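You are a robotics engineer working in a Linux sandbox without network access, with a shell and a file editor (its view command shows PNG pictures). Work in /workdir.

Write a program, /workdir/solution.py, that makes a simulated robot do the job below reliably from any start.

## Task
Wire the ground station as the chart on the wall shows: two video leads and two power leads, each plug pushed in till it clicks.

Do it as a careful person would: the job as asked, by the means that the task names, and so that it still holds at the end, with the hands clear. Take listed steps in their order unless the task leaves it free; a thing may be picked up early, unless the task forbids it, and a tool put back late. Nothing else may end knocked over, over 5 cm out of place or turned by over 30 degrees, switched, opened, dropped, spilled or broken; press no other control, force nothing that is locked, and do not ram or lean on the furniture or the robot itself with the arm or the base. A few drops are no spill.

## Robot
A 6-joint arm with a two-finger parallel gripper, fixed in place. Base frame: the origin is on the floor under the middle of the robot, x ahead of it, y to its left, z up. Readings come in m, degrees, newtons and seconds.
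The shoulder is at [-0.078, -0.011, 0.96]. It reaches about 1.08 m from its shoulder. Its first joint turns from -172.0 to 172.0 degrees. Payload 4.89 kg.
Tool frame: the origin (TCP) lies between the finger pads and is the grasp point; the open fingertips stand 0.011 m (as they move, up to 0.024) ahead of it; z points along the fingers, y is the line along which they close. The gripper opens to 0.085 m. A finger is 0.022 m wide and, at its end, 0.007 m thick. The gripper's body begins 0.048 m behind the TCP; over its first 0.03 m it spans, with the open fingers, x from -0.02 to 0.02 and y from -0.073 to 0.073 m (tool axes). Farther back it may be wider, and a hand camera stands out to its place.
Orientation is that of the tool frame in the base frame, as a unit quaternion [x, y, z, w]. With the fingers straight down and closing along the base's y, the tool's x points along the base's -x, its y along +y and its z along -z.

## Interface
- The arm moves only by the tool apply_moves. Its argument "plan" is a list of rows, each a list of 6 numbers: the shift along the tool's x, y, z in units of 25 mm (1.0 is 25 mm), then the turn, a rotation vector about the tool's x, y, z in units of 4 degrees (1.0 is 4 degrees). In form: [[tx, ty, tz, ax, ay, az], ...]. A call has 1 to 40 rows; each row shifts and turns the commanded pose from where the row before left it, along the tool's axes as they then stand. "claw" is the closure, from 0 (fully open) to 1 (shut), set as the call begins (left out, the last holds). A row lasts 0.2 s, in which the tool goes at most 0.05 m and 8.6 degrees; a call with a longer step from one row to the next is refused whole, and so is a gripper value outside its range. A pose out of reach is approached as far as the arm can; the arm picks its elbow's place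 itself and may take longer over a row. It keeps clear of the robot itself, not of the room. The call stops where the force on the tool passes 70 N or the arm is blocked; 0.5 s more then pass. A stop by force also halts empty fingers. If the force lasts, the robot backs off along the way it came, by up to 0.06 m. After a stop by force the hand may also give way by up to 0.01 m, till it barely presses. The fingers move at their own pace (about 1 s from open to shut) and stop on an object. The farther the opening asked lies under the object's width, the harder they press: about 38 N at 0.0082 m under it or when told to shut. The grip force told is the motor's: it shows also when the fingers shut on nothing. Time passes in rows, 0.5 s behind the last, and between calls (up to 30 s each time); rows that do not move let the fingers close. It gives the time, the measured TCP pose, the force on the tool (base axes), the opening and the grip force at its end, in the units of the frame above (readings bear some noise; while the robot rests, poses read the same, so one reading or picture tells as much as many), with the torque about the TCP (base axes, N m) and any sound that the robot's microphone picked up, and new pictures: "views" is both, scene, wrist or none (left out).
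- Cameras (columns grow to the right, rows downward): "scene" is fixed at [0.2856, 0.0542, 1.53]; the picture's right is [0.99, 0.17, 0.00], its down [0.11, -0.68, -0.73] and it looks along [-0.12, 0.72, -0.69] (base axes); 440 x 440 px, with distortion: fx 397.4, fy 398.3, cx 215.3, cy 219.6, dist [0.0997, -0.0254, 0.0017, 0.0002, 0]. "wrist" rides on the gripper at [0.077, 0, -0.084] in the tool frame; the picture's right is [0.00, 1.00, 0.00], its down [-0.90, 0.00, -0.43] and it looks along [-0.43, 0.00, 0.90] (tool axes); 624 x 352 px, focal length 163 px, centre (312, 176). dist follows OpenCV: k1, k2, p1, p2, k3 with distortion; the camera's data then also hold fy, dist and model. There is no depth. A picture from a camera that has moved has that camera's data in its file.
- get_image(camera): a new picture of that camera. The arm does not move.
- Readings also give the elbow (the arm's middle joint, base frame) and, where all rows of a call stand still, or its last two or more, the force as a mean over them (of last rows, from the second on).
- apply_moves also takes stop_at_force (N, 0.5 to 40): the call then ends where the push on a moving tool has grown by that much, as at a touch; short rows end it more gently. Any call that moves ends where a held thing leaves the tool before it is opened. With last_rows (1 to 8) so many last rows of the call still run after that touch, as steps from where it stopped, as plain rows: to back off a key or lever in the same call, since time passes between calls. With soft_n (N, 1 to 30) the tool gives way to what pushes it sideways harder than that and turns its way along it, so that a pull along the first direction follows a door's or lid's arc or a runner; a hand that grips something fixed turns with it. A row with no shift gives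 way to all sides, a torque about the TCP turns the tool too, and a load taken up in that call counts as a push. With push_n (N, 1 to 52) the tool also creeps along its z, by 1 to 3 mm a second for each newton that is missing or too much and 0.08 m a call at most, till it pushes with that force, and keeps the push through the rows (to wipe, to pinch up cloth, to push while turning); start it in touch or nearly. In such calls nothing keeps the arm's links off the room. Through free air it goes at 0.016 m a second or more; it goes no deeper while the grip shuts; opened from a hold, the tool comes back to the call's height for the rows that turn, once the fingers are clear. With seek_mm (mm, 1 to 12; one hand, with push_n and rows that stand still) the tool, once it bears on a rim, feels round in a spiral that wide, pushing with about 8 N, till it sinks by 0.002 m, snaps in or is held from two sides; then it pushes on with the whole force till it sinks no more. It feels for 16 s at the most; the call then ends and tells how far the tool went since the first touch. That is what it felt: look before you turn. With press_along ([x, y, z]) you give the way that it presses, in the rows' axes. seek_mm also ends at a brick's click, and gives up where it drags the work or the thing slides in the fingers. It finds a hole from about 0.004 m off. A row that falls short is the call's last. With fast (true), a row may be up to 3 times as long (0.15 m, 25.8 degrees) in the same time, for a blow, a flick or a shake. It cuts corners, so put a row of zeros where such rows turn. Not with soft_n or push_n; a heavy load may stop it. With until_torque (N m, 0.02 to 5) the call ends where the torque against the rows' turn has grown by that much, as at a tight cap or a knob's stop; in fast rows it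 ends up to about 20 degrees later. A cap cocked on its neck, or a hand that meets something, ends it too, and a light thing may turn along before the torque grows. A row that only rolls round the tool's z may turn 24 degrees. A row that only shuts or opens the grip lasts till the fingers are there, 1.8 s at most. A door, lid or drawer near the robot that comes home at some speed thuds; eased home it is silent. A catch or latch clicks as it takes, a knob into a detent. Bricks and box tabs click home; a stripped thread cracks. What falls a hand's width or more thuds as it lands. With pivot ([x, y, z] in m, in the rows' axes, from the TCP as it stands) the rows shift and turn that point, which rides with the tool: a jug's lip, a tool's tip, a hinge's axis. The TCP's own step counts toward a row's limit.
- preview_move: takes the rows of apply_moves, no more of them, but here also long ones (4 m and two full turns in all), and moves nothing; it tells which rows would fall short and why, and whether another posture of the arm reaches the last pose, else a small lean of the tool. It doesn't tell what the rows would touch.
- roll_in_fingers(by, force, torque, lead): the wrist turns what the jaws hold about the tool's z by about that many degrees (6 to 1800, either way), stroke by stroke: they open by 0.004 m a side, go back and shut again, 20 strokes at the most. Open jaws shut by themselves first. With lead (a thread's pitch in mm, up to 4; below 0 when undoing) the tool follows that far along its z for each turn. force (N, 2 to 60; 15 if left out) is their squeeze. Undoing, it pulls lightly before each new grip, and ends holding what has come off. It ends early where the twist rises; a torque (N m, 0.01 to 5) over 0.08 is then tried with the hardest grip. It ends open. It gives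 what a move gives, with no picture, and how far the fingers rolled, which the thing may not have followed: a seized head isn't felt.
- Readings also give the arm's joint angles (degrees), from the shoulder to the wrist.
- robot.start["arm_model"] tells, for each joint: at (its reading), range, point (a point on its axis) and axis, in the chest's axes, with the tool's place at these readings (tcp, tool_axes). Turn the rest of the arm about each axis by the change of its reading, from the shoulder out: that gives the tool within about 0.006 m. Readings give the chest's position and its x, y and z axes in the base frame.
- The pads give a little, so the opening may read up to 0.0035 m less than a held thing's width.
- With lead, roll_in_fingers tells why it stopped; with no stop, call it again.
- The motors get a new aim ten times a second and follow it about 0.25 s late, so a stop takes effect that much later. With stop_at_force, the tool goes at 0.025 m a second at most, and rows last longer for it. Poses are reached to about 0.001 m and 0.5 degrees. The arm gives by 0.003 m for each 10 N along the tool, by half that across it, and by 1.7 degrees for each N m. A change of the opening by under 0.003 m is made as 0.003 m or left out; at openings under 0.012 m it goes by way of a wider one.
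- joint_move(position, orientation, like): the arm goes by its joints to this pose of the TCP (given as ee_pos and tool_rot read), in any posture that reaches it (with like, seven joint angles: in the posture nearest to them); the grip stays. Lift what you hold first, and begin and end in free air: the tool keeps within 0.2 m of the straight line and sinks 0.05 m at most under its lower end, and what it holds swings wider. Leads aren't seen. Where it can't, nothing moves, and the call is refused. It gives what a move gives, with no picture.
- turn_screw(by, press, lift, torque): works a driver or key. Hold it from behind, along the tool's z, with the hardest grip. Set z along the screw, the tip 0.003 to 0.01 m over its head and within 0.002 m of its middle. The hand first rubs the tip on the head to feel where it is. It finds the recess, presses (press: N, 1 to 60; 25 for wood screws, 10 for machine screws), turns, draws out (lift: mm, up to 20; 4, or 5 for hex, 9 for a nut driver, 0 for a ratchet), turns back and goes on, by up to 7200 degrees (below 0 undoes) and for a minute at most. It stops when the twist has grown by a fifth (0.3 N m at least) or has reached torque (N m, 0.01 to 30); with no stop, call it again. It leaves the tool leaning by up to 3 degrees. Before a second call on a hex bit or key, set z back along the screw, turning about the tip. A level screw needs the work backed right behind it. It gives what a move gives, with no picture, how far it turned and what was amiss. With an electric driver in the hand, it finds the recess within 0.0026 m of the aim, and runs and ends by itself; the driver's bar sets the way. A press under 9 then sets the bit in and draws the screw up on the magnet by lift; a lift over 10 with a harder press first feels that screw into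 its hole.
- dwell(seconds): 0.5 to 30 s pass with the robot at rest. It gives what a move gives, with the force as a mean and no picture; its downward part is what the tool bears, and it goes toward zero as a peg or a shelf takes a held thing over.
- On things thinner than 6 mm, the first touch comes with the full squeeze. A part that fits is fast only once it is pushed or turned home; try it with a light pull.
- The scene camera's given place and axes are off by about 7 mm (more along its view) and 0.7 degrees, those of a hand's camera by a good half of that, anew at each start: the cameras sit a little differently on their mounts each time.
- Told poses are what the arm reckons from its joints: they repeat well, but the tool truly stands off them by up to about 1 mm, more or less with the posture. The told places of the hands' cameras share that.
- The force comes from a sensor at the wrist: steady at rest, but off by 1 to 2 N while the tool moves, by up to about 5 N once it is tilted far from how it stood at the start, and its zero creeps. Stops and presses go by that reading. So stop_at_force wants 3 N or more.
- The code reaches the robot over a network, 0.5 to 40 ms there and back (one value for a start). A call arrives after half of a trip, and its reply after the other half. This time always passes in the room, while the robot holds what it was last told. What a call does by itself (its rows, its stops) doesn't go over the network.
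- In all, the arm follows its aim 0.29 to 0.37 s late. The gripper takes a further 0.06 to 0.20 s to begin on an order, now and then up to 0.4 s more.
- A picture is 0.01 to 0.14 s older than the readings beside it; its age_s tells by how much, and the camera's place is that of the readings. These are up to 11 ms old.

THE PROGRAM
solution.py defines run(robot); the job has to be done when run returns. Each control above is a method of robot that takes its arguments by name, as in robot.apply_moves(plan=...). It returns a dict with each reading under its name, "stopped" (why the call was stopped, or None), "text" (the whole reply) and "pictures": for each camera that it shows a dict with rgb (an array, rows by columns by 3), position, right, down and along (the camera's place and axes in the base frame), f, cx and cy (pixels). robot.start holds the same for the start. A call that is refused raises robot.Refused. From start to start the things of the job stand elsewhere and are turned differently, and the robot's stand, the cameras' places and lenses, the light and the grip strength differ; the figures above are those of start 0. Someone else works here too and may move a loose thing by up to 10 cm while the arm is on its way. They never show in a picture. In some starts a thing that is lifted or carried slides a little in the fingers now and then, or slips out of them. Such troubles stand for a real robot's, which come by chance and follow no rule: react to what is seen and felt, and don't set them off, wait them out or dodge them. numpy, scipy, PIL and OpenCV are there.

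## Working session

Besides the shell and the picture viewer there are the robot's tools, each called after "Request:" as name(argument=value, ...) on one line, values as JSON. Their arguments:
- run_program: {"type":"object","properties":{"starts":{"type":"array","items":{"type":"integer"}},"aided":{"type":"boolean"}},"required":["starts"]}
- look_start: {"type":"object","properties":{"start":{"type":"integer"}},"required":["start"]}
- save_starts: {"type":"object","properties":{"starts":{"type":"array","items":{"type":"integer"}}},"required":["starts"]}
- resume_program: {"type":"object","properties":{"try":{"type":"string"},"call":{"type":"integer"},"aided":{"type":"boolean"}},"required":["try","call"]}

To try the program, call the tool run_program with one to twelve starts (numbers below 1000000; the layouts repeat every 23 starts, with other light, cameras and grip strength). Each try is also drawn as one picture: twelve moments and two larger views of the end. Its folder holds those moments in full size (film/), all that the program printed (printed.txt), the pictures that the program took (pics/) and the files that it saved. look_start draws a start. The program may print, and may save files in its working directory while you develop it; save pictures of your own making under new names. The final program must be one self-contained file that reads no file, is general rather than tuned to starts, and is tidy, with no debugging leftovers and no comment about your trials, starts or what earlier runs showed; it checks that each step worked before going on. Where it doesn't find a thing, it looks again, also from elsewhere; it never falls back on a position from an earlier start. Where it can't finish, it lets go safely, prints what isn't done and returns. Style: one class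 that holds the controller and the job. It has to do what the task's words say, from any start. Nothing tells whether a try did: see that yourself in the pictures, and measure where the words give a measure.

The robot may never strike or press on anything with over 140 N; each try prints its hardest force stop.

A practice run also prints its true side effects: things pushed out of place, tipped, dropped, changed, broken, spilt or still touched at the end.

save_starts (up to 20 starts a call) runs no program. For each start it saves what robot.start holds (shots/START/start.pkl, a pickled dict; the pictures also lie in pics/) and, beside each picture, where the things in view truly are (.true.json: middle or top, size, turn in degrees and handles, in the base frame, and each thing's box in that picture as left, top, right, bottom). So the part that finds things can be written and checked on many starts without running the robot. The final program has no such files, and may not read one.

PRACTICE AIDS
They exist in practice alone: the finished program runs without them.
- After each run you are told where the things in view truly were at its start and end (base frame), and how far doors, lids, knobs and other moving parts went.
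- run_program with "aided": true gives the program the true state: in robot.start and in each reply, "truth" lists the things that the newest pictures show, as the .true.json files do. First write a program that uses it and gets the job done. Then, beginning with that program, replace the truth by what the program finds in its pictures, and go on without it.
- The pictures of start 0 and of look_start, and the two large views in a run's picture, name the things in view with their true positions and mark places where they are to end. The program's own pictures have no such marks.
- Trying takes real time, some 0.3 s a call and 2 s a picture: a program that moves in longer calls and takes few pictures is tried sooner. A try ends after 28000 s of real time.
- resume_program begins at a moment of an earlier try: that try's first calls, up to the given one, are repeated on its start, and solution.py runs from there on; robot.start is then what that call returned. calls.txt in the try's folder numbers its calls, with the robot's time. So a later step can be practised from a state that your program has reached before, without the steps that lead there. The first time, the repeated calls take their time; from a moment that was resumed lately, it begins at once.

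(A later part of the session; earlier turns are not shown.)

```bash
cd /workdir && ls && ls runs | tail -20 && wc -l src/*.py && cat dev/build.sh dev/dbg.py dev/r.py dev/e6.py dev/fault.py
```

```text
dev
pics
runs
shots
solution.py
src
start0
v
012_start4
012_start5
013_start10
013_start22
014_start0
014_start1
014_start12
014_start13
014_start14
014_start15
014_start17
014_start18
014_start20
014_start3
014_start5
014_start8
015_start19
015_start3
015_start8
015_start9
   40 src/a_head.py
   45 src/b_move.py
   52 src/c_cam.py
  144 src/d_station.py
   34 src/d_tchart.py
  113 src/e_plugs.py
  189 src/f_hand.py
   69 src/g_job.py
  686 total
cd /workdir; cat src/*.py dev/dbg.py $1 > solution.py


import pickle, time
def note(*a):
    with open('trace.txt','a') as f: print(*a,file=f)
class Tap:
    """development wrapper: records each call"""
    def __init__(s, r): s.r=r; s.start=r.start; s.Refused=r.Refused; s.log=[('start',{},dict(r.start))]; s.w=None; s.tag=''
    def __getattr__(s, name):
        def f(**kw):
            o=getattr(s.r,name)(**kw); d=dict(o); w=s.w
            d['frame']=(w.origin.copy(),w.axes.copy(),w.mount.copy()); d['tag']=s.tag
            s.log.append((name,kw,d))
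            if 'ee_pos' in o:
                p=(np.array(o['ee_pos'])-w.origin)@w.axes*1000; R=w.axes.T@Rotation.from_quat(o['tool_rot']).as_matrix()
                note('  #%d %s t=%.0f p=%s hd=%.1f tilt=%.1f F=%s w=%.1f %s %s %s %s'%(len(s.log)-1,name[:5],o['clock'],np.round(p,1),np.degrees(np.arctan2(-R[1,1],-R[0,1])),np.degrees(np.arcsin(np.clip(-R[2,0],-1,1))),np.round(np.array(o['force'])@w.axes,1),o['gripper_width']*1000,
                      {k:v for k,v in kw.items() if k!='plan'},len(kw.get('plan',[])),o['stopped'] or '',o.get('heard','')))
            if o.get('pictures') and 'truth' in o and w.held is not None and 'ee_pos' in o:
                P=[x for x in o['truth'] if 'plug' in x['name']]
                if P:
                    x=min(P,key=lambda x:np.linalg.norm(np.array(x['centre'])-o['ee_pos'])); c=(np.array(x['centre'])-w.origin)@w.axes
                    note('      truth',x['name'],(c*1000).round(1),'inhand',((c-p/1000)@R*1000).round(1),'held',(w.held*1000).round(1),x.get('yaw'),x.get('tilt'),x.get('foot_top_z'))
                    for x2 in P:
                        if x2['name']==x['name'] and x2 is not x: note('      other',((np.array(x2['centre'])-w.origin)@w.axes*1000).round(),round((x2['yaw']-np.degrees(np.arctan2(w.axes[1,0],w.axes[0,0]))+90+180)%360-180),x2.get('tilt'))
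            return o
        return f
    def save(s): pickle.dump(s.log,open('log.pkl','wb'))
np.set_printoptions(suppress=True,linewidth=200)
def run(robot):
    t=Tap(robot); w=Wiring(t); t.w=w
    try: w.run()
    finally: t.save()
def run(robot):
    t=Tap(robot); w=Wiring(t); t.w=w
    try:
        w.run()
        for colour,socket in (('green',7),('white',6)):
            seat=w.SOCKETS[socket]-0.014*Y; turn=w.attitude(0,12); place=seat-turn@np.array([-0.0026,0,0.0217])
            w.move(place+0.06*Z-0.01*Y,turn,claw=0.7); w.move(place,step=0.005,stop_at_force=6); w.grip(seat)
            for k in range(9):
                w.reading=t.apply_moves(plan=[[0.0015/0.025,0,0,0,0,0]]+[[0]*6]*2)
                if k in(2,8): w.reading=t.apply_moves(plan=[[0]*6],views='wrist')
            w.let_go()
        w.check_sockets()
    finally: t.save()
class Faulty(Tap):
    """opens the fingers in the middle of some moves, to practise the recoveries"""
    def apply_moves(s,**kw):
        f=Tap.__getattr__(s,'apply_moves'); w=s.w; plan=kw['plan']
        length=np.linalg.norm(np.array(plan)[:,:3],axis=1).sum()*0.025
        if w.held is not None and s.left>0 and kw.get('claw') is None and len(plan)>1 and s.rng.random()<s.rate*(0.02+length):
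            s.left-=1; k=int(s.rng.integers(1,len(plan)))
            o=f(**{**kw,'plan':plan[:k]})
            if o['stopped']: return o
            note('FAULT drop at',(((np.array(o['ee_pos'])-w.origin)@w.axes)*1000).round(),'plugged',len(w.plugged))
            f(plan=[[0]*6]*3,claw=0.7)
            return f(**{**kw,'plan':[[0]*6]+plan[k:],'claw':1})
        return f(**kw)
def run(robot):
    t=Faulty(robot); w=Wiring(t); t.w=w
    t.rng=np.random.default_rng(int(robot.start['pictures']['scene']['rgb'].sum())+SEED); t.left=4; t.rate=0.7
    try: w.run()
    finally: t.save()
SEED=0
```

```bash
cd /workdir && cat src/a_head.py src/b_move.py src/c_cam.py src/d_station.py
```

```text
"""Wires the ground station as its wall chart shows.

All places are in the station's frame: the origin lies on the table under the leftmost
socket, x runs along the sockets, y into the wall and z up. A heading is a turn about z
from that y, in degrees.
"""
import itertools

import cv2
import numpy as np
from scipy.optimize import least_squares
from scipy.spatial.transform import Rotation

X, Y, Z = np.eye(3)


class Wiring:
    SOCKETS = np.array([[x, 0, 0.047] for x in (0, 0.052, 0.125, 0.177, 0.25, 0.302, 0.385, 0.437)])
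    RING = 0.0092
    RECEIVER = ((-0.026, 0.078), (0, 0.072), (0.014, 0.082))
    BATTERY = ((0.224, 0.328), (0, 0.072), (0.014, 0.09))
    TINTS = {"yellow": (1.44, 1.14, 0.18), "red": (1.15, 0.36, 0.29), "green": (0.39, 0.89, 0.49)}
    PINS = {"yellow": 0.014, "white": 0.014, "red": 0.01, "green": 0.01}
    LYING = 0.0065
    TILT = 12
    AJAR, SPREAD = 0.7, 0.42

    class Trouble(Exception):
        """A step did not work."""

    def __init__(self, robot):
        self.robot = robot
        self.reading = robot.start
        self.origin, self.axes = np.zeros(3), np.eye(3)
        self.mount = np.zeros(6)
        self.held = self.taken_from = None
        self.wiring = {}
        self.plugged = set()
        self.near = {}

    # ---- moving

    @staticmethod
    def way(heading):
        return np.array([-np.sin(np.radians(heading)), np.cos(np.radians(heading)), 0])

    @staticmethod
    def attitude(heading, tilt):
        """Tool axes with the fingers leaning toward a heading and the camera behind them."""
        upright = np.column_stack([-Y, -X, -Z])
        return Rotation.from_euler("xz", [tilt, heading], degrees=True).as_matrix() @ upright

    def set_station(self, pose):
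        self.origin = np.array(pose[:3])
        self.axes = Rotation.from_rotvec(Z * pose[3]).as_matrix()

    @property
    def place(self):
        return (np.array(self.reading["ee_pos"]) - self.origin) @ self.axes

    @property
    def turn(self):
        return self.axes.T @ Rotation.from_quat(self.reading["tool_rot"]).as_matrix()

    def move(self, place, turn=None, step=0.04, rest=0, smooth=False, **options):
        """Goes straight to a pose. Returns whether it got there."""
        start = self.turn
        shift = np.asarray(place) - self.place
        spin = np.zeros(3) if turn is None else Rotation.from_matrix(start.T @ turn).as_rotvec()
        count = max(1, np.linalg.norm(shift) / step, np.degrees(np.linalg.norm(spin)) / (4 if smooth else 8))
        shares = np.linspace(0, 1, min(int(np.ceil(count)), 40 - rest) + 1)
        if smooth:
            shares -= np.sin(2 * np.pi * shares) / (2 * np.pi)
        plan = []
        for done, share in zip(shares, np.diff(shares)):
            axes = start @ Rotation.from_rotvec(spin * done).as_matrix()
            plan.append((np.r_[shift @ axes / 0.025, np.degrees(spin) / 4] * share).tolist())
        self.reading = self.robot.apply_moves(plan=plan + [[0] * 6] * rest, **options)
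        note('      SHORT',((place-self.place)*1000).round()) if np.linalg.norm(place-self.place)>0.012 and not self.reading["stopped"] else 0
        return not self.reading["stopped"] and np.linalg.norm(place - self.place) < 0.015

    def look(self, place, heading, tilt, **options):
        self.move(place, self.attitude(heading, tilt), rest=1, views="wrist", **options)
        return self.reading["pictures"]["wrist"]

    # ---- cameras

    def camera(self, picture):
        """Place and axes of a picture's camera, the hand camera's true mount allowed for."""
        axes = np.column_stack([picture[key] for key in ("right", "down", "along")])
        axes = Rotation.from_matrix(axes).as_matrix()
        place = picture["position"] + axes @ self.mount[:3]
        axes = axes @ Rotation.from_rotvec(self.mount[3:]).as_matrix()
        return (place - self.origin) @ self.axes, self.axes.T @ axes

    @staticmethod
    def lens(picture):
        matrix = np.array([[picture["f"], 0, picture["cx"] - 0.5],
                           [0, picture.get("fy", picture["f"]), picture["cy"] - 0.5], [0, 0, 1]])
        return matrix, np.array(picture.get("dist", np.zeros(5)), float)

    def project(self, picture, points):
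        place, axes = self.camera(picture)
        matrix, (k1, k2, p1, p2, k3) = self.lens(picture)
        local = (points - place) @ axes
        depth = np.maximum(local[..., 2], 1e-3)
        x, y = local[..., 0] / depth, local[..., 1] / depth
        r = x * x + y * y
        gain = 1 + r * (k1 + r * (k2 + r * k3))
        bent = np.stack([x * gain + 2 * p1 * x * y + p2 * (r + 2 * x * x),
                         y * gain + 2 * p2 * x * y + p1 * (r + 2 * y * y)], -1)
        return bent * np.diag(matrix)[:2] + matrix[:2, 2]

    def rays(self, picture, pixels):
        flat = cv2.undistortPoints(np.array(pixels, float).reshape(-1, 1, 2), *self.lens(picture))[:, 0]
        return np.column_stack([flat, np.ones(len(flat))]) @ self.camera(picture)[1].T

    def sample(self, picture, points, image=None):
        """The picture's values at a grid of points; zero outside it."""
        image = picture["rgb"] if image is None else image
        pixels = np.clip(self.project(picture, points), -9, 9999).astype(np.float32)
        return cv2.remap(image.astype(np.float32), pixels, None, cv2.INTER_LINEAR)

    @staticmethod
    def grid(corner, across, down, columns, rows):
        return corner + np.arange(columns)[:, None] * across + np.arange(rows)[:, None, None] * down

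    @staticmethod
    def ramp(value, low, high):
        return np.clip((value - low) / (high - low), 0, 1)

    @staticmethod
    def peaks(scores, spacing, least, count):
        """Column and row of the highest local maxima."""
        top = (scores >= cv2.dilate(scores, np.ones((spacing, spacing)))) & (scores > least)
        return np.argwhere(top)[np.argsort(-scores[top])[:count], ::-1]

    # ---- finding the station

    def device_patches(self, rgb, least):
        """Masks of the largest patches in the receiver's blue and in the battery's orange."""
        r, g, b = np.log(cv2.GaussianBlur(rgb.astype(np.float32), (0, 0), 0.7) + 6).transpose(2, 0, 1)
        found = []
        for mask in ((b - r > 0.38) & (b - g > 0.12), (r - g > 0.63) & (g - b > 0.43) & (r > 4.3)):
            mask = cv2.morphologyEx(mask.astype(np.uint8), cv2.MORPH_CLOSE, np.ones((7, 7)))
            _, labels, stats, _ = cv2.connectedComponentsWithStats(mask)
            found.append([labels == k for k in np.argsort(-stats[1:, 4])[:3] + 1 if stats[k, 4] > least])
        return found

    def pose_from_pair(self, picture, pixels, left, span):
        """The station's pose, given the pixels of its point `left` and of one `span` to the right."""
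        rays = self.rays(picture, pixels)
        if rays[:, 2].max() > -0.1:
            return None
        rays = rays / -rays[:, 2:]
        ends = self.camera(picture)[0] + rays * span / np.linalg.norm(rays[1] - rays[0])
        ends = ends @ self.axes.T + self.origin
        yaw = np.arctan2(*(ends[1] - ends[0])[1::-1])
        return np.r_[ends[0] - Rotation.from_rotvec(Z * yaw).apply(left), yaw]

    def rough_poses(self, picture):
        """Poses that suit a blue and an orange box. The lowest is first: the chart looks alike."""
        found = []
        for masks in itertools.product(*self.device_patches(picture["rgb"], 80)):
            middles = [np.argwhere(mask).mean(0)[::-1] for mask in masks]
            pose = self.pose_from_pair(picture, middles, [0.026, 0.025, 0.065], 0.25)
            if pose is None:
                continue
            self.set_station(pose)
            overlap = 0
            for mask, box in zip(masks, (self.RECEIVER, self.BATTERY)):
                corners = self.project(picture, np.array(list(itertools.product(*box))))
                outline = cv2.convexHull(np.clip(corners, -999, 999).astype(np.int32))
                drawn = cv2.fillConvexPoly(np.zeros(mask.shape, np.uint8), outline, 1) > 0
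                overlap += (drawn & mask).sum() / (drawn | mask).sum() / 2
            if overlap > 0.25 and self.origin @ self.axes[:, 1] > 0:
                found.append(pose)
        return sorted(found, key=lambda pose: pose[2])

    def ring_scores(self, picture, corner, pitch, columns, rows):
        """How much each point of a grid on the station's face looks like a socket's ring."""
        half = round(0.013 / pitch)
        points = self.grid(corner - half * pitch * (X + Z), X * pitch, Z * pitch,
                           columns + 2 * half, rows + 2 * half)
        radius = np.hypot(*np.mgrid[-half:half + 1, -half:half + 1]) * pitch
        ring = ((radius < self.RING) & (radius > 0.003)).astype(np.float32)
        blur = 0.005 * np.linalg.norm(self.camera(picture)[0] - points.mean((0, 1))) / pitch
        green = self.sample(picture, points)[..., 1]
        scores = cv2.matchTemplate(green, cv2.GaussianBlur(ring, (0, 0), blur), cv2.TM_CCOEFF_NORMED)
        return scores, points[half:-half, half:-half]

    def match_rings(self, picture):
        """Sets the station's pose by its row of rings. Returns whether the row was there."""
        scores, points = self.ring_scores(picture, np.array([-0.12, 0, -0.05]), 0.0015, 450, 130)
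        spots = self.peaks(scores, 9, 0.5, 16)
        pixels = self.project(picture, points[spots[:, 1], spots[:, 0]])
        best, best_score = None, 5.5
        for (a, b), (i, j) in itertools.product(itertools.permutations(range(len(spots)), 2),
                                                ((0, 7), (1, 6), (0, 5), (2, 7))):
            span = self.SOCKETS[j, 0] - self.SOCKETS[i, 0]
            if abs((spots[b, 0] - spots[a, 0]) * 0.0015 / span - 1) > 0.3:
                continue
            pose = self.pose_from_pair(picture, pixels[[a, b]], self.SOCKETS[i], span)
            if pose is None:
                continue
            sockets = Rotation.from_rotvec(Z * pose[3]).apply(self.SOCKETS) + pose[:3]
            expected = self.project(picture, (sockets - self.origin) @ self.axes)
            misses = np.linalg.norm(expected[:, None] - pixels, axis=2).min(1)
            score = np.exp(-(misses / 2.5) ** 2).sum()
            if score > best_score:
                best, best_score = pose, score
        if best is not None:
            self.set_station(best)
        return best is not None

    def ring_pixel(self, picture, socket, reach):
        """The pixel of the middle of a socket's ring, or None if it is not plainly seen."""
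        count = round(2 * reach / 0.0005)
        scores, points = self.ring_scores(picture, socket - reach * (X + Z), 0.0005, count, count)
        if scores.max() < 0.75:
            return None
        middle = points[np.unravel_index(scores.argmax(), scores.shape)]
        angles = np.linspace(0, 2 * np.pi, 48, endpoint=False)
        basis = np.column_stack([np.cos(angles), np.sin(angles), np.cos(2 * angles), np.sin(2 * angles),
                                 np.ones(48)])
        spokes = (basis[:, :2] @ [X, Z])[:, None] * np.arange(0.006, 0.0135, 0.0001)[:, None]
        for _ in range(3):
            green = self.sample(picture, middle + spokes)[..., 1]
            inside, outside = green[:, :8].mean(1, keepdims=True), green[:, -8:].mean(1, keepdims=True)
            if (inside - outside).min() < 5:
                return None
            rim = self.ramp(green, outside, inside).sum(1) * 0.0001
            fit = np.linalg.lstsq(basis, rim, rcond=None)[0]
            middle = middle + fit[:2] @ [X, Z]
        return self.project(picture, middle) if np.std(rim - basis @ fit) < 0.0002 else None

    def adjust(self, pictures, reach):
        """Fits the station's pose and the hand camera's mount to the rings. Returns how many fit."""
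        seen = [(picture, socket, self.ring_pixel(picture, socket, reach))
                for picture in pictures for socket in self.SOCKETS]
        seen = [entry for entry in seen if entry[2] is not None]

        def misfit(values):
            self.set_station(values[:4])
            self.mount = values[4:]
            errors = [self.project(picture, socket) - pixel for picture, socket, pixel in seen]
            return np.concatenate(errors + [self.mount * [30, 30, 30, 20, 20, 20]])

        first = np.r_[self.origin, np.arctan2(self.axes[1, 0], self.axes[0, 0]), self.mount]
        fit = least_squares(misfit, first, loss="soft_l1", f_scale=0.3, x_scale=0.01)
        return int((np.linalg.norm(misfit(fit.x)[:-6].reshape(-1, 2), axis=1) < 0.6).sum())

    def approach_station(self):
        """Brings the hand camera before the station. Returns a picture that shows its rings."""
        for swing in (0.4, -0.8, 0.4, 0):
            picture = self.robot.get_image(camera="scene")["pictures"]["scene"]
            for place in ([0.22, -0.27, 0.28], [0.22, -0.14, 0.21], [0.22, -0.12, 0.17]):
                poses = self.rough_poses(picture)
                if not poses:
                    break
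                self.set_station(poses[0])
                picture = self.look(place, 0, 30, claw=1)
                if self.match_rings(picture):
                    return picture
            self.set_station(np.zeros(4))
            aside = Rotation.from_rotvec(Z * swing).as_matrix()
            self.move(aside @ self.place * [0.9, 0.9, 1] + 0.03 * Z, aside @ self.turn)
        raise self.Trouble("the station was not found")

    def find_station(self):
        pictures = [self.approach_station()]
        views = [([0.22, -0.11, 0.14], 0, 35), ([0.05, -0.07, 0.1], -35, 30), ([0.11, -0.04, 0.08], 0, 20),
                 ([0.22, -0.08, 0.09], 0, 55), ([0.39, -0.07, 0.1], 35, 30), ([0.33, -0.04, 0.08], 0, 20),
                 ([0.25, -0.04, 0.14], 0, 0), ([0.17, -0.09, 0.11], 20, 40), ([0.3, -0.09, 0.11], -20, 35)]
        for view in views:
            pictures.append(self.look(*view))
            self.adjust(pictures, 0.016 if len(pictures) < 4 else 0.007)
            if len(pictures) >= 7 and self.adjust(pictures, 0.003) >= 24:
                return
        raise self.Trouble("the sockets could not be measured")
```

```bash
cd /workdir && cat src/d_tchart.py src/e_plugs.py
```

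```text
    # ---- reading the chart

    def chart_colours(self, picture):
        """The colour of the line that leaves each socket on the chart, or None if it is not in view."""
        rgb = self.sample(picture, self.grid(np.array([-0.15, 0.14, 0.55]), X * 0.001, -Z * 0.001, 750, 400))
        blue, orange = self.device_patches(rgb, 3000)
        if not blue or not orange:
            return None
        left, right = (np.median(np.nonzero(masks[0])[1]) for masks in (blue, orange))
        panel = (right - left) / 2
        foot = np.flatnonzero(blue[0].sum(1) > 0.4 * panel).max(initial=0)
        strip = rgb[foot + 8:foot + 24]
        if not 80 < panel < 150 or len(strip) < 16:
            return None
        paper = np.median(strip[:, int(left):int(right)], (0, 1))
        maps = self.tints(strip, paper)
        colours = []
        for socket in range(8):
            column = int(left + panel * (socket // 2 + 0.46 * (socket % 2 - 0.5)))
            amounts = {colour: maps[colour][:, max(column - 10, 0):column + 11].sum() / 16 for colour in self.TINTS}
            note('   chart',socket,{k:round(float(v),1) for k,v in amounts.items()})
            colour = max(amounts, key=amounts.get)
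            colours.append(colour if amounts[colour] > 1 else "white")
        return colours

    def read_chart(self):
        for place in ([0.22, -0.06, 0.39], [0.17, -0.1, 0.42], [0.27, -0.03, 0.36]):
            colours = self.chart_colours(self.look(place, 0, 70)) or []
            wiring = {colour: [k for k, seen in enumerate(colours) if seen == colour] for colour in self.PINS}
            if all(len(sockets) == 2 for sockets in wiring.values()):
                self.wiring = wiring
                return
        raise self.Trouble("the chart could not be read")

    # ---- seeing the leads

    def tints(self, rgb, ground):
        """How far each pixel has each lead's colour, judged against a grey ground."""
        ratio = (rgb + 2) / (ground + 2)
        chroma = ratio - ratio.mean(-1, keepdims=True)
        size = np.linalg.norm(chroma, axis=-1) + 1e-6
        maps = {"white": self.ramp(ratio.min(-1), 1.03, 1.3) * self.ramp(size, 0.34, 0.24)}
        for colour, tint in self.TINTS.items():
            tint = np.array(tint) - np.mean(tint)
            share = chroma @ tint / np.linalg.norm(tint)
            maps[colour] = np.clip(share / np.linalg.norm(tint), 0, 1.2) * self.ramp(share / size, 0.88, 0.95)
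        return maps

    def table_maps(self, picture, points):
        """The leads' colours on a grid over the table, and where that grid shows the table."""
        rgb = self.sample(picture, points)
        pitch = np.linalg.norm(points[0, 1] - points[0, 0])
        ground = cv2.medianBlur(rgb.astype(np.uint8), int(0.025 / pitch) * 2 + 1).astype(np.float32)
        lit = ground.min(-1) > 35
        ratio = ground / np.median(ground[lit], 0) if lit.any() else ground
        table = (ratio.min(-1) > 0.4) & (np.ptp(ratio, axis=-1) < 0.25 * ratio.max(-1)) & (rgb.max(-1) > 22)
        return {colour: tint * table for colour, tint in self.tints(rgb, ground).items()}, table

    def outline(self, eye, points, plug, blur):
        """A soft silhouette of a plug (x, y, z, heading, pitch), seen from an eye against points."""
        axes = Rotation.from_euler("xz", [plug[4], plug[3]], degrees=True).as_matrix()
        rays = (points - eye) @ axes
        start = (eye - plug[:3]) @ axes
        heights = np.linspace(-0.0045, 0.0045, 5).reshape(-1, 1, 1)
        reach = (heights - start[2]) / rays[..., 2]
        x, y = start[0] + reach * rays[..., 0], start[1] + reach * rays[..., 1]
        side, end = np.abs(x) - 0.0045, np.abs(y) - 0.012
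        body = np.hypot(np.maximum(side, 0), np.maximum(end, 0)) + np.minimum(np.maximum(side, end), 0) - 0.002
        radius = np.interp(y, [-0.0245, -0.0235, -0.014], [0.002, 0.0028, 0.0045])
        tail = np.maximum(np.hypot(x, heights) - radius, y)
        return 0.5 - 0.5 * np.tanh(np.minimum(body, tail).min(0) / blur)

    def fit_plug(self, picture, colour, guess, headings=()):
        """Fits a lying plug near a guess. Returns its pose and how well it matches, 0 to 1."""
        points = self.grid(guess[:3] - [0.055, 0.055, 0], X * 0.001, Y * 0.001, 111, 111)
        maps, table = self.table_maps(picture, points)
        inner = np.s_[17:-17, 17:-17]
        points, seen = points[inner], maps.pop(colour)[inner]
        weight = table[inner] * np.clip(1 - 2 * sum(maps.values())[inner], 0, 1)
        weight = weight * self.ramp(np.linalg.norm(points - guess[:3], axis=-1), 0.038, 0.032)
        eye = self.camera(picture)[0]
        blur = 0.007 * np.linalg.norm(eye - guess[:3])

        def misfit(values):
            model = self.outline(eye, points, np.r_[values[:2], guess[2], values[2], guess[4]], blur)
            gain = (model * seen * weight).sum() / ((model * model * weight).sum() + 1e-6)
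            return ((gain * model - seen) * weight).ravel()

        first = min(([*guess[:2], heading] for heading in [guess[3], *headings]),
                    key=lambda values: np.square(misfit(values)).sum())
        fit = least_squares(misfit, first, x_scale=[0.001, 0.001, 3], ftol=1e-3, xtol=None, max_nfev=15)
        plug = np.r_[fit.x[:2], guess[2], (fit.x[2] + 180) % 360 - 180, guess[4]]
        near = self.outline(eye, points, plug, 0.006) * weight
        model = self.outline(eye, points, plug, blur)
        spread = np.cov(model.ravel(), seen.ravel(), aweights=np.sqrt(near).ravel() + 1e-9)
        strength = self.ramp(spread[0, 1] / (spread[0, 0] + 1e-9), 0.15, 0.4)
        return plug, strength * spread[0, 1] / np.sqrt(spread[0, 0] * spread[1, 1] + 1e-12)

    def table_grid(self, colour):
        """Points over the part of the table where a lead can be told from its ground."""
        columns = 460 if colour == "white" else 495
        return self.grid(np.array([-0.26, -0.36, self.LYING]), X * 0.002, Y * 0.002, columns, 172)

    def loose_plugs(self, picture, colour):
        """The plugs of one colour that lie on the table, the best match first."""
        points = self.table_grid(colour)
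        blobs = cv2.GaussianBlur(self.table_maps(picture, points)[0][colour], (0, 0), 2.5)
        found = []
        for column, row in self.peaks(blobs, 9, 0.5 * blobs.max() + 0.02, 6):
            guess = np.r_[points[row, column], 0, 0]
            plug = self.fit_plug(picture, colour, guess, range(20, 360, 20))[0]
            found.append(self.fit_plug(picture, colour, plug, [plug[3] + 180]))
        plugs = []
        for plug, match in sorted(found, key=lambda entry: -entry[1]):
            note('   cand',colour,(plug*[1000,1000,1000,1,1]).round(),round(match,2))
            if match > 0.8 and all(np.linalg.norm(plug[:2] - other[:2]) > 0.011 for other in plugs):
                plugs.append(plug)
        return plugs

    def free_cable(self, picture, colour, liking):
        """The pose of a bit of the lead's cable with room beside it, by a liking for places."""
        points = self.table_grid(colour) - (self.LYING - 0.002) * Z
        maps, table = self.table_maps(picture, points)
        crowd = sum(maps.values()) + ~table
        offsets = self.grid(-0.028 * (X + Y), X * 0.002, Y * 0.002, 29, 29)
        headings = np.arange(-80, 100, 10)
        scores = []
        for heading in headings:
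            along, across = np.abs(offsets @ self.way(heading)), np.abs(offsets @ self.way(heading + 90))
            line = (along < 0.016) * self.ramp(across, 0.002, 0.0005)
            sides = (along < 0.016) * (across > 0.005) * (across < 0.022)
            own = cv2.filter2D(maps[colour], -1, line / line.sum())
            scores.append(own - 4 * cv2.filter2D(crowd, -1, sides / sides.sum()))
        scores = np.array(scores) * (points[..., 1] < -0.07)
        worth = np.where(scores > 0.25, scores + liking(points), -np.inf)
        if np.isinf(worth.max()):
            return None
        k, row, column = np.unravel_index(worth.argmax(), worth.shape)
        return np.r_[points[row, column], headings[k], 0]

    def filled(self, picture, colour, socket):
        """Whether a plug of a colour shows before a socket."""
        table = self.sample(picture, self.grid(np.array([0, -0.15, 0]), X * 0.005, Y * 0.005, 90, 24))
        ground = np.median(table[table.min(-1) > 22], 0)
        top = self.grid(self.SOCKETS[socket] + [-0.003, -0.027, 0.0065], X * 0.001, Y * 0.001, 7, 12)
        note('   filled',colour,socket,round(float(self.tints(self.sample(picture, top), ground)[colour].mean()),2))
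        return self.tints(self.sample(picture, top), ground)[colour].mean() > 0.25
```

```bash
cd /workdir && cat src/f_hand.py src/g_job.py
```

```text
    # ---- handling leads

    def overviews(self, colour):
        """Pictures of the table, first from over the lead's last known place."""
        if self.place[2] < 0.1:
            self.move(self.place * [1, 1, 0] + 0.11 * Z)
        near = np.clip(self.near.get(colour, 0.22), 0.1, 0.58)
        for place in ([near, -0.13, 0.24], [0.1, -0.11, 0.2], [0.5, -0.11, 0.2], [0.3, -0.22, 0.25]):
            yield self.look(place, 0, 0, claw=self.AJAR)

    def survey(self, colour, count):
        """The lead's loose plugs from left to right."""
        plugs = []
        for picture in self.overviews(colour):
            for plug in self.loose_plugs(picture, colour):
                if all(np.linalg.norm(plug[:2] - other[:2]) > 0.011 for other in plugs):
                    plugs.append(plug)
            if len(plugs) >= count:
                break
        note('SURVEY',colour,[(p*[1000,1000,1000,1,1]).round()[[0,1,3]] for p in plugs])
        if plugs:
            self.near[colour] = plugs[0][0]
        return sorted(plugs[:count], key=lambda plug: plug[0])

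    def grip_pose(self, thing):
        turn = self.attitude(thing[3], self.TILT)
        tips = thing[:3] * [1, 1, 0] - 0.002 * self.way(thing[3]) + 0.0037 * Z
        return tips - 0.024 * turn[:, 2], turn

    def in_reach(self, plug):
        """Whether the hand can take a plug without its camera or knuckles meeting the station."""
        way = self.way(plug[3])
        return abs(plug[3]) < 140 and plug[1] + max(0.02 + 0.04 * abs(way[0]), 0.04 - 0.096 * way[1]) < 0

    def hover(self, thing):
        """Brings the open fingers over a lying thing. Returns a picture of it."""
        above, turn = self.grip_pose(thing)
        if not self.move(above + 0.09 * Z, turn, claw=self.AJAR):
            raise self.Trouble("a lead lies out of reach")
        return self.look(above + 0.05 * Z, thing[3], self.TILT)

    def pick(self, colour, plug):
        """Takes a lying plug by its sides and lifts it. What lies under a finger is wiped aside."""
        for _ in range(4):
            guess = plug
            plug, match = self.fit_plug(self.hover(guess), colour, guess, [guess[3] + 180])
            note('   close',colour,(plug*[1000,1000,1000,1,1]).round(1),round(match,2))
            if match < 0.7 or not self.in_reach(plug):
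                raise self.Trouble(f"the {colour} plug is not where it was")
            if np.linalg.norm(plug[:2] - guess[:2]) > 0.008 or self.way(plug[3]) @ self.way(guess[3]) < 0.97:
                continue
            place, turn = self.grip_pose(plug)
            self.move(place, turn, step=0.005, stop_at_force=6)
            if np.linalg.norm(self.place - place) < 0.003:
                self.grip(plug[:3])
                self.taken_from = plug
                self.carry(plug[:3] + 0.04 * Z, plug[3], step=0.015)
                return plug
            note('TROUBLE blocked')
            if np.linalg.norm(self.place - place) > 0.025:
                break
            self.move(self.place - 0.004 * Z, step=0.001, rest=2, claw=self.SPREAD)
            self.move(self.place + 0.04 * Z)
        raise self.Trouble(f"something is in the way of the {colour} plug")

    def grip(self, middle):
        self.move(self.place, claw=1, rest=2)
        if not 0.0105 < self.reading["gripper_width"] < 0.015:
            self.let_go()
            raise self.Trouble("the plug was not gripped")
        self.held = (middle - self.place) @ self.turn * [1, 0, 1]

    def carry(self, place, heading=0, pitch=0, **options):
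        """Takes the middle of the held plug to a place. Returns whether it got there."""
        turn = self.attitude(heading, self.TILT + pitch)
        there = self.move(place - turn @ self.held, turn, **{"step": 0.02, **options})
        if self.reading["gripper_width"] < 0.009:
            self.let_go()
            raise self.Trouble("the plug slipped out of the fingers")
        return there

    def draw(self, *pose, **options):
        """Carries the held plug and its lead along, without tugging at plugs that are in."""
        if self.plugged:
            options["stop_at_force"] = 7
        if not self.carry(*pose, **options):
            raise self.Trouble("the lead could not be drawn along")

    @property
    def plug_place(self):
        return self.place + self.turn @ self.held

    def let_go(self, claw=AJAR):
        self.held = None
        self.move(self.place, claw=claw, rest=2)
        self.move(self.place + 0.014 * self.turn[:, 0] * [1, 1, 0] + 0.02 * Z, step=0.01)
        self.move(self.place + 0.03 * Z)

    def lay(self, x, y, heading=0):
        self.carry([x, y, self.LYING + 0.0005], heading, step=0.005, stop_at_force=5)
        self.let_go(self.SPREAD)

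    def lift_lead(self, plug, other):
        """Peels the held plug's lead off the table, so high that other loops slide off its end."""
        behind = (plug[:3] + other[:3]) / 2 - 0.08 * self.way(plug[3])
        self.draw(np.clip(behind, [0, -0.19, 0.19], [0.7, -0.08, 0.19]), plug[3] / 2)
        above = np.clip(other[:3] + 0.02 * Y, [0.02, -0.12, 0], [0.7, -0.07, 0])
        pitch = np.interp(np.linalg.norm((self.origin + self.axes @ above)[:2]), [0.55, 0.7], [10, 48])
        self.draw(above + 0.38 * Z, 0, pitch)
        self.draw(above + 0.56 * Z, 0, pitch, step=0.012, smooth=True)

    def lower_lead(self, x, other_x):
        """Lands the hanging plug and lays the lead behind it in a U."""
        self.draw([other_x, -0.07, 0.5], 0, 48, step=0.012, smooth=True)
        self.carry([other_x, -0.015, 0.437], 0, 48, step=0.008, smooth=True)
        self.carry([other_x, -0.015, 0.4], 0, 48, step=0.0015)
        self.carry([other_x, -0.045, 0.34], 0, 35, step=0.012)
        self.carry([(x + other_x) / 2, -0.15, 0.19])
        self.carry([x, -0.125, 0.08])
        self.carry([x, -0.085, 0.03])
        self.lay(x, -0.085)

    def shift_lead(self, colour, plug, plugs, middle):
        """Lifts a lead by one of its plugs and lays it with both plugs about a place."""
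        other = max(plugs, key=lambda other: np.linalg.norm(other[:2] - plug[:2]))
        side = 0.034 if (other - plug)[:3] @ self.way(plug[3] + 90) > 0 else -0.034
        self.lift_lead(self.pick(colour, plug), other)
        self.near[colour] = middle
        self.lower_lead(middle + side, middle - side)

    def shake_out(self, colour, middle):
        """Takes a lead by its cable and lays it anew, for when its plugs cannot be taken."""
        anchors = [self.SOCKETS[socket] for socket in self.wiring[colour] if socket in self.plugged]

        def liking(points):
            return 3 * np.linalg.norm(points - anchors[0], axis=-1) if anchors else 3 * points[..., 1]

        found = (self.free_cable(picture, colour, liking) for picture in self.overviews(colour))
        guess = next((cable for cable in found if cable is not None), None)
        cable = None if guess is None else self.free_cable(
            self.hover(guess), colour, lambda points: -20 * np.linalg.norm(points - guess[:3], axis=-1))
        note('CABLE',guess,cable)
        if cable is None:
            raise self.Trouble(f"the {colour} lead was not found")
        place, turn = self.grip_pose(cable)
        self.move(place + 0.05 * Z, turn)
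        self.move(place - 0.003 * Z, turn, step=0.005, stop_at_force=4)
        self.move(self.place + 0.0005 * Z, claw=1, rest=4, views="wrist")
        self.near[colour] = middle
        if anchors:
            way = [(self.place + 0.09 * Z, 12), ([anchors[0][0] + 0.2, -0.22, 0.1], 12)]
        else:
            way = [([max(self.place[0], 0.02), -0.12, 0.3], 20), ([max(self.place[0], 0.02), -0.07, 0.5], 55),
                   ([middle + 0.03, -0.06, 0.44], 55), ([middle - 0.03, -0.22, 0.1], 12)]
        for place, tilt in way:
            if not self.move(place, self.attitude(0, tilt), step=0.01, stop_at_force=5, views="wrist"):
                break
        self.move(self.place * [1, 1, 0] + 0.035 * Z, self.attitude(0, self.TILT), step=0.01, stop_at_force=5)
        self.let_go()

    def insert(self, colour, socket):
        """Feels the held plug's pin into a socket and pushes it home."""
        mouth = self.SOCKETS[socket] - (0.014 + self.PINS[colour]) * Y - 0.0005 * Z
        self.draw(mouth - 0.05 * Y + 0.04 * Z)
        for aside, rise in ((0, 0), (0, 3), (0, -3), (0, 6), (2.5, 0), (-2.5, 0), (0, -6)):
            aim = mouth + np.array([aside, 0, rise]) / 1000
            self.carry(aim - 0.01 * Y, step=0.015)
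            self.carry(aim - 0.005 * Y, rest=1, views="wrist")
            note('   aim err',((self.plug_place-aim)*1000).round(1))
            self.carry(aim + 0.009 * Y, step=0.002, stop_at_force=18)
            note('   depth',((self.plug_place-mouth)*1000).round(1))
            if (self.plug_place - mouth)[1] > 0.003:
                return self.push_home(socket)
            note('TROUBLE missed')
            self.carry(aim - 0.005 * Y, step=0.005)
        raise self.Trouble(f"the {colour} plug does not enter its socket")

    def push_home(self, socket):
        """Pushes the held plug ever harder till it clicks, and lets go of it."""
        forces = [24, 32, 40]
        while "snap" not in str(self.reading.get("heard")):
            if not forces:
                raise self.Trouble("the plug did not click")
            force = forces.pop(0)
            self.carry(self.plug_place * [1, 0, 1] + (force / 3000 - 0.017) * Y, step=0.002, stop_at_force=force)
            note('   depth',((self.plug_place-self.SOCKETS[socket])*1000).round(1))
        self.plugged.add(socket)
        self.let_go()

    # ---- the job

    def put_back(self):
        """Lays a plug that is still in the fingers where it was taken from."""
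        try:
            if self.held is not None:
                self.carry(self.plug_place - 0.02 * Y, step=0.005, stop_at_force=40)
                self.carry(self.taken_from[:3] + 0.06 * Z, self.taken_from[3], stop_at_force=7)
                self.lay(*self.plug_place[:2], self.taken_from[3])
        except self.Trouble:
            pass

    def open_sockets(self, colour):
        return [socket for socket in self.wiring[colour] if socket not in self.plugged]

    def lies_ready(self, plugs, low, high):
        return (len(plugs) == 2 and plugs[1][0] - plugs[0][0] > 0.015
                and all(low < plug[0] < high and -0.22 < plug[1] and abs(plug[3]) < 60 and self.in_reach(plug)
                        for plug in plugs))

    def attend(self, colour, middle, low, high, connect):
        """Gets a lead to lie in an open U between two places and, if asked, plugs it in."""
        failures = 0
        for _ in range(12):
            sockets = self.open_sockets(colour)
            if not sockets:
                return
            try:
                plugs = self.survey(colour, len(sockets))
                handy = [plug for plug in plugs if self.in_reach(plug)]
                ready = len(sockets) == 1 or self.lies_ready(plugs, low, high)
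                if ready and not connect:
                    return
                if not handy or failures >= 3:
                    failures = 0
                    self.shake_out(colour, middle)
                elif ready and (failures < 2 or len(sockets) == 1):
                    self.pick(colour, handy[0])
                    self.insert(colour, sockets[0])
                else:
                    self.shift_lead(colour, handy[(failures + ready) % len(handy)], plugs, middle)
                failures = 0
            except self.Trouble as trouble:
                note('TROUBLE',trouble)
                failures += 1
                self.put_back()

    def check_sockets(self):
        """Forgets plugs that no longer show in their sockets."""
        pictures = [self.look([x, -0.06, 0.15], 0, 0, claw=self.AJAR) for x in (0.35, 0.09)]
        for colour, sockets in self.wiring.items():
            for socket in sockets:
                if not self.filled(pictures[socket < 4], colour, socket):
                    note('TROUBLE empty',socket)

    def run(self):
        self.find_station()
        self.read_chart()
        first, second, third, fourth = sorted(self.wiring, key=self.wiring.get)
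        for colour, *places in ((third, 0.545, 0.46, 0.62), (fourth, 0.652, 0.57, 0.72),
                                (first, 0.11, 0.02, 0.2), (second, 0.3, 0.18, 0.42)):
            self.attend(colour, *places, connect=False)
        for colour, *places in ((first, 0.11, 0.02, 0.2), (second, 0.3, 0.18, 0.42),
                                (third, 0.44, 0.3, 0.62), (fourth, 0.54, 0.43, 0.72)):
            self.attend(colour, *places, connect=True)
        self.check_sockets()
        self.look([0.22, -0.13, 0.2], 0, 0, claw=0)
        print(sorted(self.plugged))
```

```bash
cd /workdir && for r in runs/015_*; do echo == $r; grep -E "TROUBLE|SHORT|filled|CABLE" $r/trace.txt; done; tail -75 runs/015_start3/trace.txt | cut -c1-170
```

```text
== runs/015_start19
   filled yellow 0 1.0
   filled yellow 2 0.73
   filled white 3 1.0
   filled white 6 0.0
TROUBLE empty 6
   filled red 1 0.92
   filled red 4 1.05
   filled green 5 0.84
   filled green 7 0.78
   filled yellow 0 0.98
   filled yellow 2 0.67
   filled white 3 1.0
   filled white 6 0.0
TROUBLE empty 6
   filled red 1 0.84
   filled red 4 1.04
   filled green 5 0.81
   filled green 7 0.0
TROUBLE empty 7
== runs/015_start3
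   filled yellow 0 1.01
   filled yellow 2 0.59
   filled white 3 0.94
   filled white 6 0.14
TROUBLE empty 6
   filled red 1 0.89
   filled red 4 1.04
   filled green 5 0.82
   filled green 7 0.79
   filled yellow 0 1.03
   filled yellow 2 0.56
   filled white 3 1.0
   filled white 6 0.0
TROUBLE empty 6
   filled red 1 0.9
   filled red 4 1.04
   filled green 5 0.8
   filled green 7 0.0
TROUBLE empty 7
== runs/015_start8
   filled yellow 0 1.03
   filled yellow 2 0.46
   filled white 3 0.94
   filled white 6 0.09
TROUBLE empty 6
   filled red 1 0.94
   filled red 4 1.03
   filled green 5 0.81
   filled green 7 0.77
   filled yellow 0 1.02
   filled yellow 2 0.53
   filled white 3 0.99
   filled white 6 0.0
TROUBLE empty 6
   filled red 1 0.89
   filled red 4 1.04
   filled green 5 0.81
   filled green 7 0.0
TROUBLE empty 7
== runs/015_start9
      SHORT [-31. -51. -11.]
   filled yellow 0 1.14
   filled yellow 2 0.76
   filled white 3 1.0
   filled white 6 0.17
TROUBLE empty 6
   filled red 1 0.98
   filled red 4 1.08
   filled green 5 0.83
   filled green 7 0.74
   filled yellow 0 1.11
   filled yellow 2 0.69
   filled white 3 1.0
   filled white 6 0.0
TROUBLE empty 6
   filled red 1 0.92
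   filled red 4 1.08
   filled green 5 0.83
   filled green 7 0.0
TROUBLE empty 7
      other [303. -15.  46.] 90 90
   aim err [ 0.5 -4.3  0.3]
  #184 apply t=399 p=[437.6 -26.   67.3] hd=0.0 tilt=11.3 F=[  4.7 -10.7   0.2] w=13.2 {'stop_at_force': 18} 7  
   depth [ 0.7  4.8 -0.4]
  #185 apply t=401 p=[437.7 -20.3  67.4] hd=0.1 tilt=11.2 F=[  6.1 -23.3   1.8] w=13.2 {'stop_at_force': 24} 5  snap
   depth [  0.6 -13.5  -0.8]
  #186 apply t=403 p=[437.8 -19.9  66.6] hd=0.1 tilt=11.2 F=[ 0.6 -0.4  0.6] w=25.9 {'claw': 0.7} 3  
  #187 apply t=404 p=[435.9 -27.1  88.1] hd=0.1 tilt=12.6 F=[0.5 0.1 0.4] w=25.9 {} 3  
  #188 apply t=405 p=[436.  -27.5 117.6] hd=0.1 tilt=12.6 F=[ 0.9 -0.9  0.1] w=25.9 {} 1  
  #189 apply t=406 p=[350.2 -60.2 150.6] hd=0.1 tilt=-0.1 F=[ 0.4  0.1 -0.1] w=25.9 {'views': 'wrist', 'claw': 0.7} 4  
  #190 apply t=408 p=[ 89.6 -59.1 149.4] hd=0.1 tilt=-0.1 F=[0.3 0.  0.3] w=25.9 {'views': 'wrist', 'claw': 0.7} 8  
   filled yellow 0 1.01
   filled yellow 2 0.59
   filled white 3 0.94
   filled white 6 0.14
TROUBLE empty 6
   filled red 1 0.89
   filled red 4 1.04
   filled green 5 0.82
   filled green 7 0.79
  #191 apply t=410 p=[ 219.7 -130.5  200. ] hd=0.1 tilt=0.1 F=[-0.4 -0.1 -0.3] w=84.7 {'views': 'wrist', 'claw': 0} 5  
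  #192 apply t=412 p=[438.6 -32.2 128.5] hd=-0.1 tilt=12.1 F=[-0.1 -0.3  0.6] w=25.9 {'claw': 0.7} 7  
  #193 apply t=415 p=[437.  -19.4  66.7] hd=-0.1 tilt=12.1 F=[ 0.4 -0.6  1.1] w=25.9 {'stop_at_force': 6} 13  
  #194 apply t=417 p=[437.5 -19.5  66.6] hd=-0.2 tilt=12.2 F=[3.  0.6 0.8] w=13.2 {'claw': 1} 3  
  #195 apply t=418 p=[437.5 -19.8  66.5] hd=-0.1 tilt=12.3 F=[1.8 3.5 1. ] w=13.2 {} 3  
  #196 apply t=420 p=[437.5 -20.2  66.3] hd=-0.2 tilt=12.7 F=[1.3 8.3 0.9] w=13.2 {} 3  
  #197 apply t=421 p=[437.7 -20.4  66.4] hd=-0.3 tilt=12.8 F=[1.3 8.3 0.9] w=13.2 {} 3  
  #198 apply t=422 p=[437.7 -20.4  66.4] hd=-0.3 tilt=12.8 F=[1.5 8.3 0.6] w=13.2 {'views': 'wrist'} 1  
      truth green power plug [437.9 -15.5  45.7] inhand [-0.2 -0.1 21.3] held [-1.3  0.  20.3] -45.0 91 [0.779, 0.793]
      other [303. -15.  46.] 90 90
  #199 apply t=423 p=[437.3 -22.   66.3] hd=-0.3 tilt=12.8 F=[3.  8.5 0.2] w=13.2 {} 3  
  #200 apply t=424 p=[437.6 -26.1  66.6] hd=-0.3 tilt=12.4 F=[3.  1.8 2.5] w=12.7 {} 3  
  #201 apply t=425 p=[437.3 -28.7  66.2] hd=-0.3 tilt=12.4 F=[ 3.5 -2.4  4.8] w=12.7 {} 3  pop
  #202 apply t=426 p=[436.9 -30.1  64.4] hd=-0.1 tilt=12.1 F=[ 0.6 -0.1  0.9] w=12.7 {} 3  
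  #203 apply t=428 p=[436.5 -31.5  64.1] hd=-0.1 tilt=12.2 F=[ 0.6 -0.4  0.7] w=12.7 {} 3  
  #204 apply t=429 p=[437.3 -32.9  64.2] hd=-0.1 tilt=12.2 F=[0.4 0.1 0.6] w=12.7 {} 3  
  #205 apply t=430 p=[437.3 -33.   64.1] hd=-0.1 tilt=12.2 F=[0.7 0.  0.8] w=12.7 {'views': 'wrist'} 1  
      truth green power plug [437.2 -27.5  42.7] inhand [-0.8  0.2 22.1] held [-1.3  0.  20.3] -45.0 90 [0.777, 0.79]
      other [303. -15.  46.] 90 90
  #206 apply t=431 p=[437.3 -32.9  64.1] hd=-0.1 tilt=12.2 F=[0.6 0.  0.5] w=25.9 {'claw': 0.7} 3  
  #207 apply t=432 p=[436.7 -46.6  83.1] hd=-0.1 tilt=12.2 F=[0.4 0.1 0.1] w=25.9 {} 3  
  #208 apply t=433 p=[436.5 -46.6 114.2] hd=-0.1 tilt=12.2 F=[ 0.8 -0.4  0. ] w=25.9 {} 1  
  #209 apply t=434 p=[384.8 -31.3 127.7] hd=-0.1 tilt=11.8 F=[ 1.1 -0.8  0.3] w=25.9 {'claw': 0.7} 2  
  #210 apply t=438 p=[385.7 -21.4  66.6] hd=-0.1 tilt=11.9 F=[ 0.4 -0.2  1.1] w=25.9 {'stop_at_force': 6} 13  
  #211 apply t=439 p=[385.8 -21.3  66.7] hd=-0.1 tilt=11.9 F=[ 0.5 -0.4  1.2] w=12.7 {'claw': 1} 3  
  #212 apply t=441 p=[385.8 -21.4  66.6] hd=-0.2 tilt=12.1 F=[1.2 4.2 1.2] w=12.7 {} 3  
  #213 apply t=442 p=[385.7 -21.5  66.5] hd=-0.2 tilt=12.4 F=[2.1 7.8 1.1] w=12.7 {} 3  
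  #214 apply t=443 p=[385.6 -22.4  66.5] hd=-0.2 tilt=12.4 F=[1.3 8.7 1.3] w=12.7 {} 3  
  #215 apply t=444 p=[385.6 -22.4  66.5] hd=-0.2 tilt=12.4 F=[1.3 8.8 1. ] w=12.7 {'views': 'wrist'} 1  
      truth white video plug [385.6 -12.7  45.7] inhand [-5.   0.1 22.4] held [-3.1  0.  20.7] -45.0 90 [0.779, 0.793]
      other [178. -12.  46.] 90 90
  #216 apply t=445 p=[385.4 -24.2  66.5] hd=-0.3 tilt=12.5 F=[2.3 9.1 0.7] w=12.7 {} 3  
  #217 apply t=446 p=[385.7 -25.1  66.4] hd=-0.2 tilt=12.5 F=[1.4 9.3 0.7] w=12.7 {} 3  
  #218 apply t=447 p=[385.8 -28.7  66.5] hd=-0.2 tilt=12.2 F=[2.5 2.8 1.8] w=12.7 {} 3  
  #219 apply t=449 p=[385.8 -29.9  66.5] hd=-0.3 tilt=12.4 F=[2.6 3.2 3.2] w=12.7 {} 3  
  #220 apply t=450 p=[385.7 -32.5  66.5] hd=-0.3 tilt=12.2 F=[ 3.2 -0.6  4.1] w=12.7 {} 3  pop
  #221 apply t=451 p=[385.2 -35.4  64.9] hd=-0.2 tilt=11.9 F=[ 0.9 -2.   2.3] w=12.7 {} 3  
  #222 apply t=452 p=[385.2 -35.4  64.9] hd=-0.2 tilt=11.9 F=[ 1.1 -1.9  2.2] w=12.7 {'views': 'wrist'} 1  
      truth white video plug [385.6 -25.5  43.7] inhand [-5.4 -0.4 22.8] held [-3.1  0.  20.7] -45.0 90 [0.778, 0.791]
      other [178. -12.  46.] 90 90
  #223 apply t=454 p=[384.9 -34.4  64. ] hd=-0.2 tilt=11.9 F=[ 0.5 -0.4  1. ] w=25.9 {'claw': 0.7} 3  
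  #224 apply t=455 p=[385.4 -48.2  84.4] hd=-0.1 tilt=11.9 F=[0.8 0.1 0.2] w=25.9 {} 3  
  #225 apply t=456 p=[385.3 -47.8 114.4] hd=-0.2 tilt=11.9 F=[ 0.3 -0.8  0.2] w=25.9 {} 1  
  #226 apply t=457 p=[349.3 -60.7 150. ] hd=0.2 tilt=0.1 F=[-0.   0.4  0.3] w=25.9 {'views': 'wrist', 'claw': 0.7} 3  
  #227 apply t=460 p=[ 91.2 -58.4 150.3] hd=-0.3 tilt=-0.1 F=[ 0.1 -0.1  0.2] w=25.9 {'views': 'wrist', 'claw': 0.7} 8  
   filled yellow 0 1.03
   filled yellow 2 0.56
   filled white 3 1.0
   filled white 6 0.0
TROUBLE empty 6
   filled red 1 0.9
   filled red 4 1.04
   filled green 5 0.8
   filled green 7 0.0
TROUBLE empty 7
```

```bash
cd /workdir && cat dev/pc.py && python3 dev/pc.py runs/015_start3 189 191 wrist 1 && ls runs/015_start3
```

```text
"""pictures of calls a..b: pc.py dir a b cam [cols]"""
from ld import *
w,L=load(sys.argv[1]); cam=sys.argv[4]; ims=[]
for i in range(int(sys.argv[2]),min(len(L),int(sys.argv[3])+1)):
    p=L[i][2].get('pictures',{}).get(cam)
    if p is not None: ims.append(label(p['rgb'][::-1,::-1] if cam=='wrist' else p['rgb'],i))
tile(ims,int(sys.argv[5]) if len(sys.argv)>5 else 3,'v/%s.png'%cam)
calls.txt
film
film.png
log.pkl
pics
printed.txt
solution.py
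trace.txt
```

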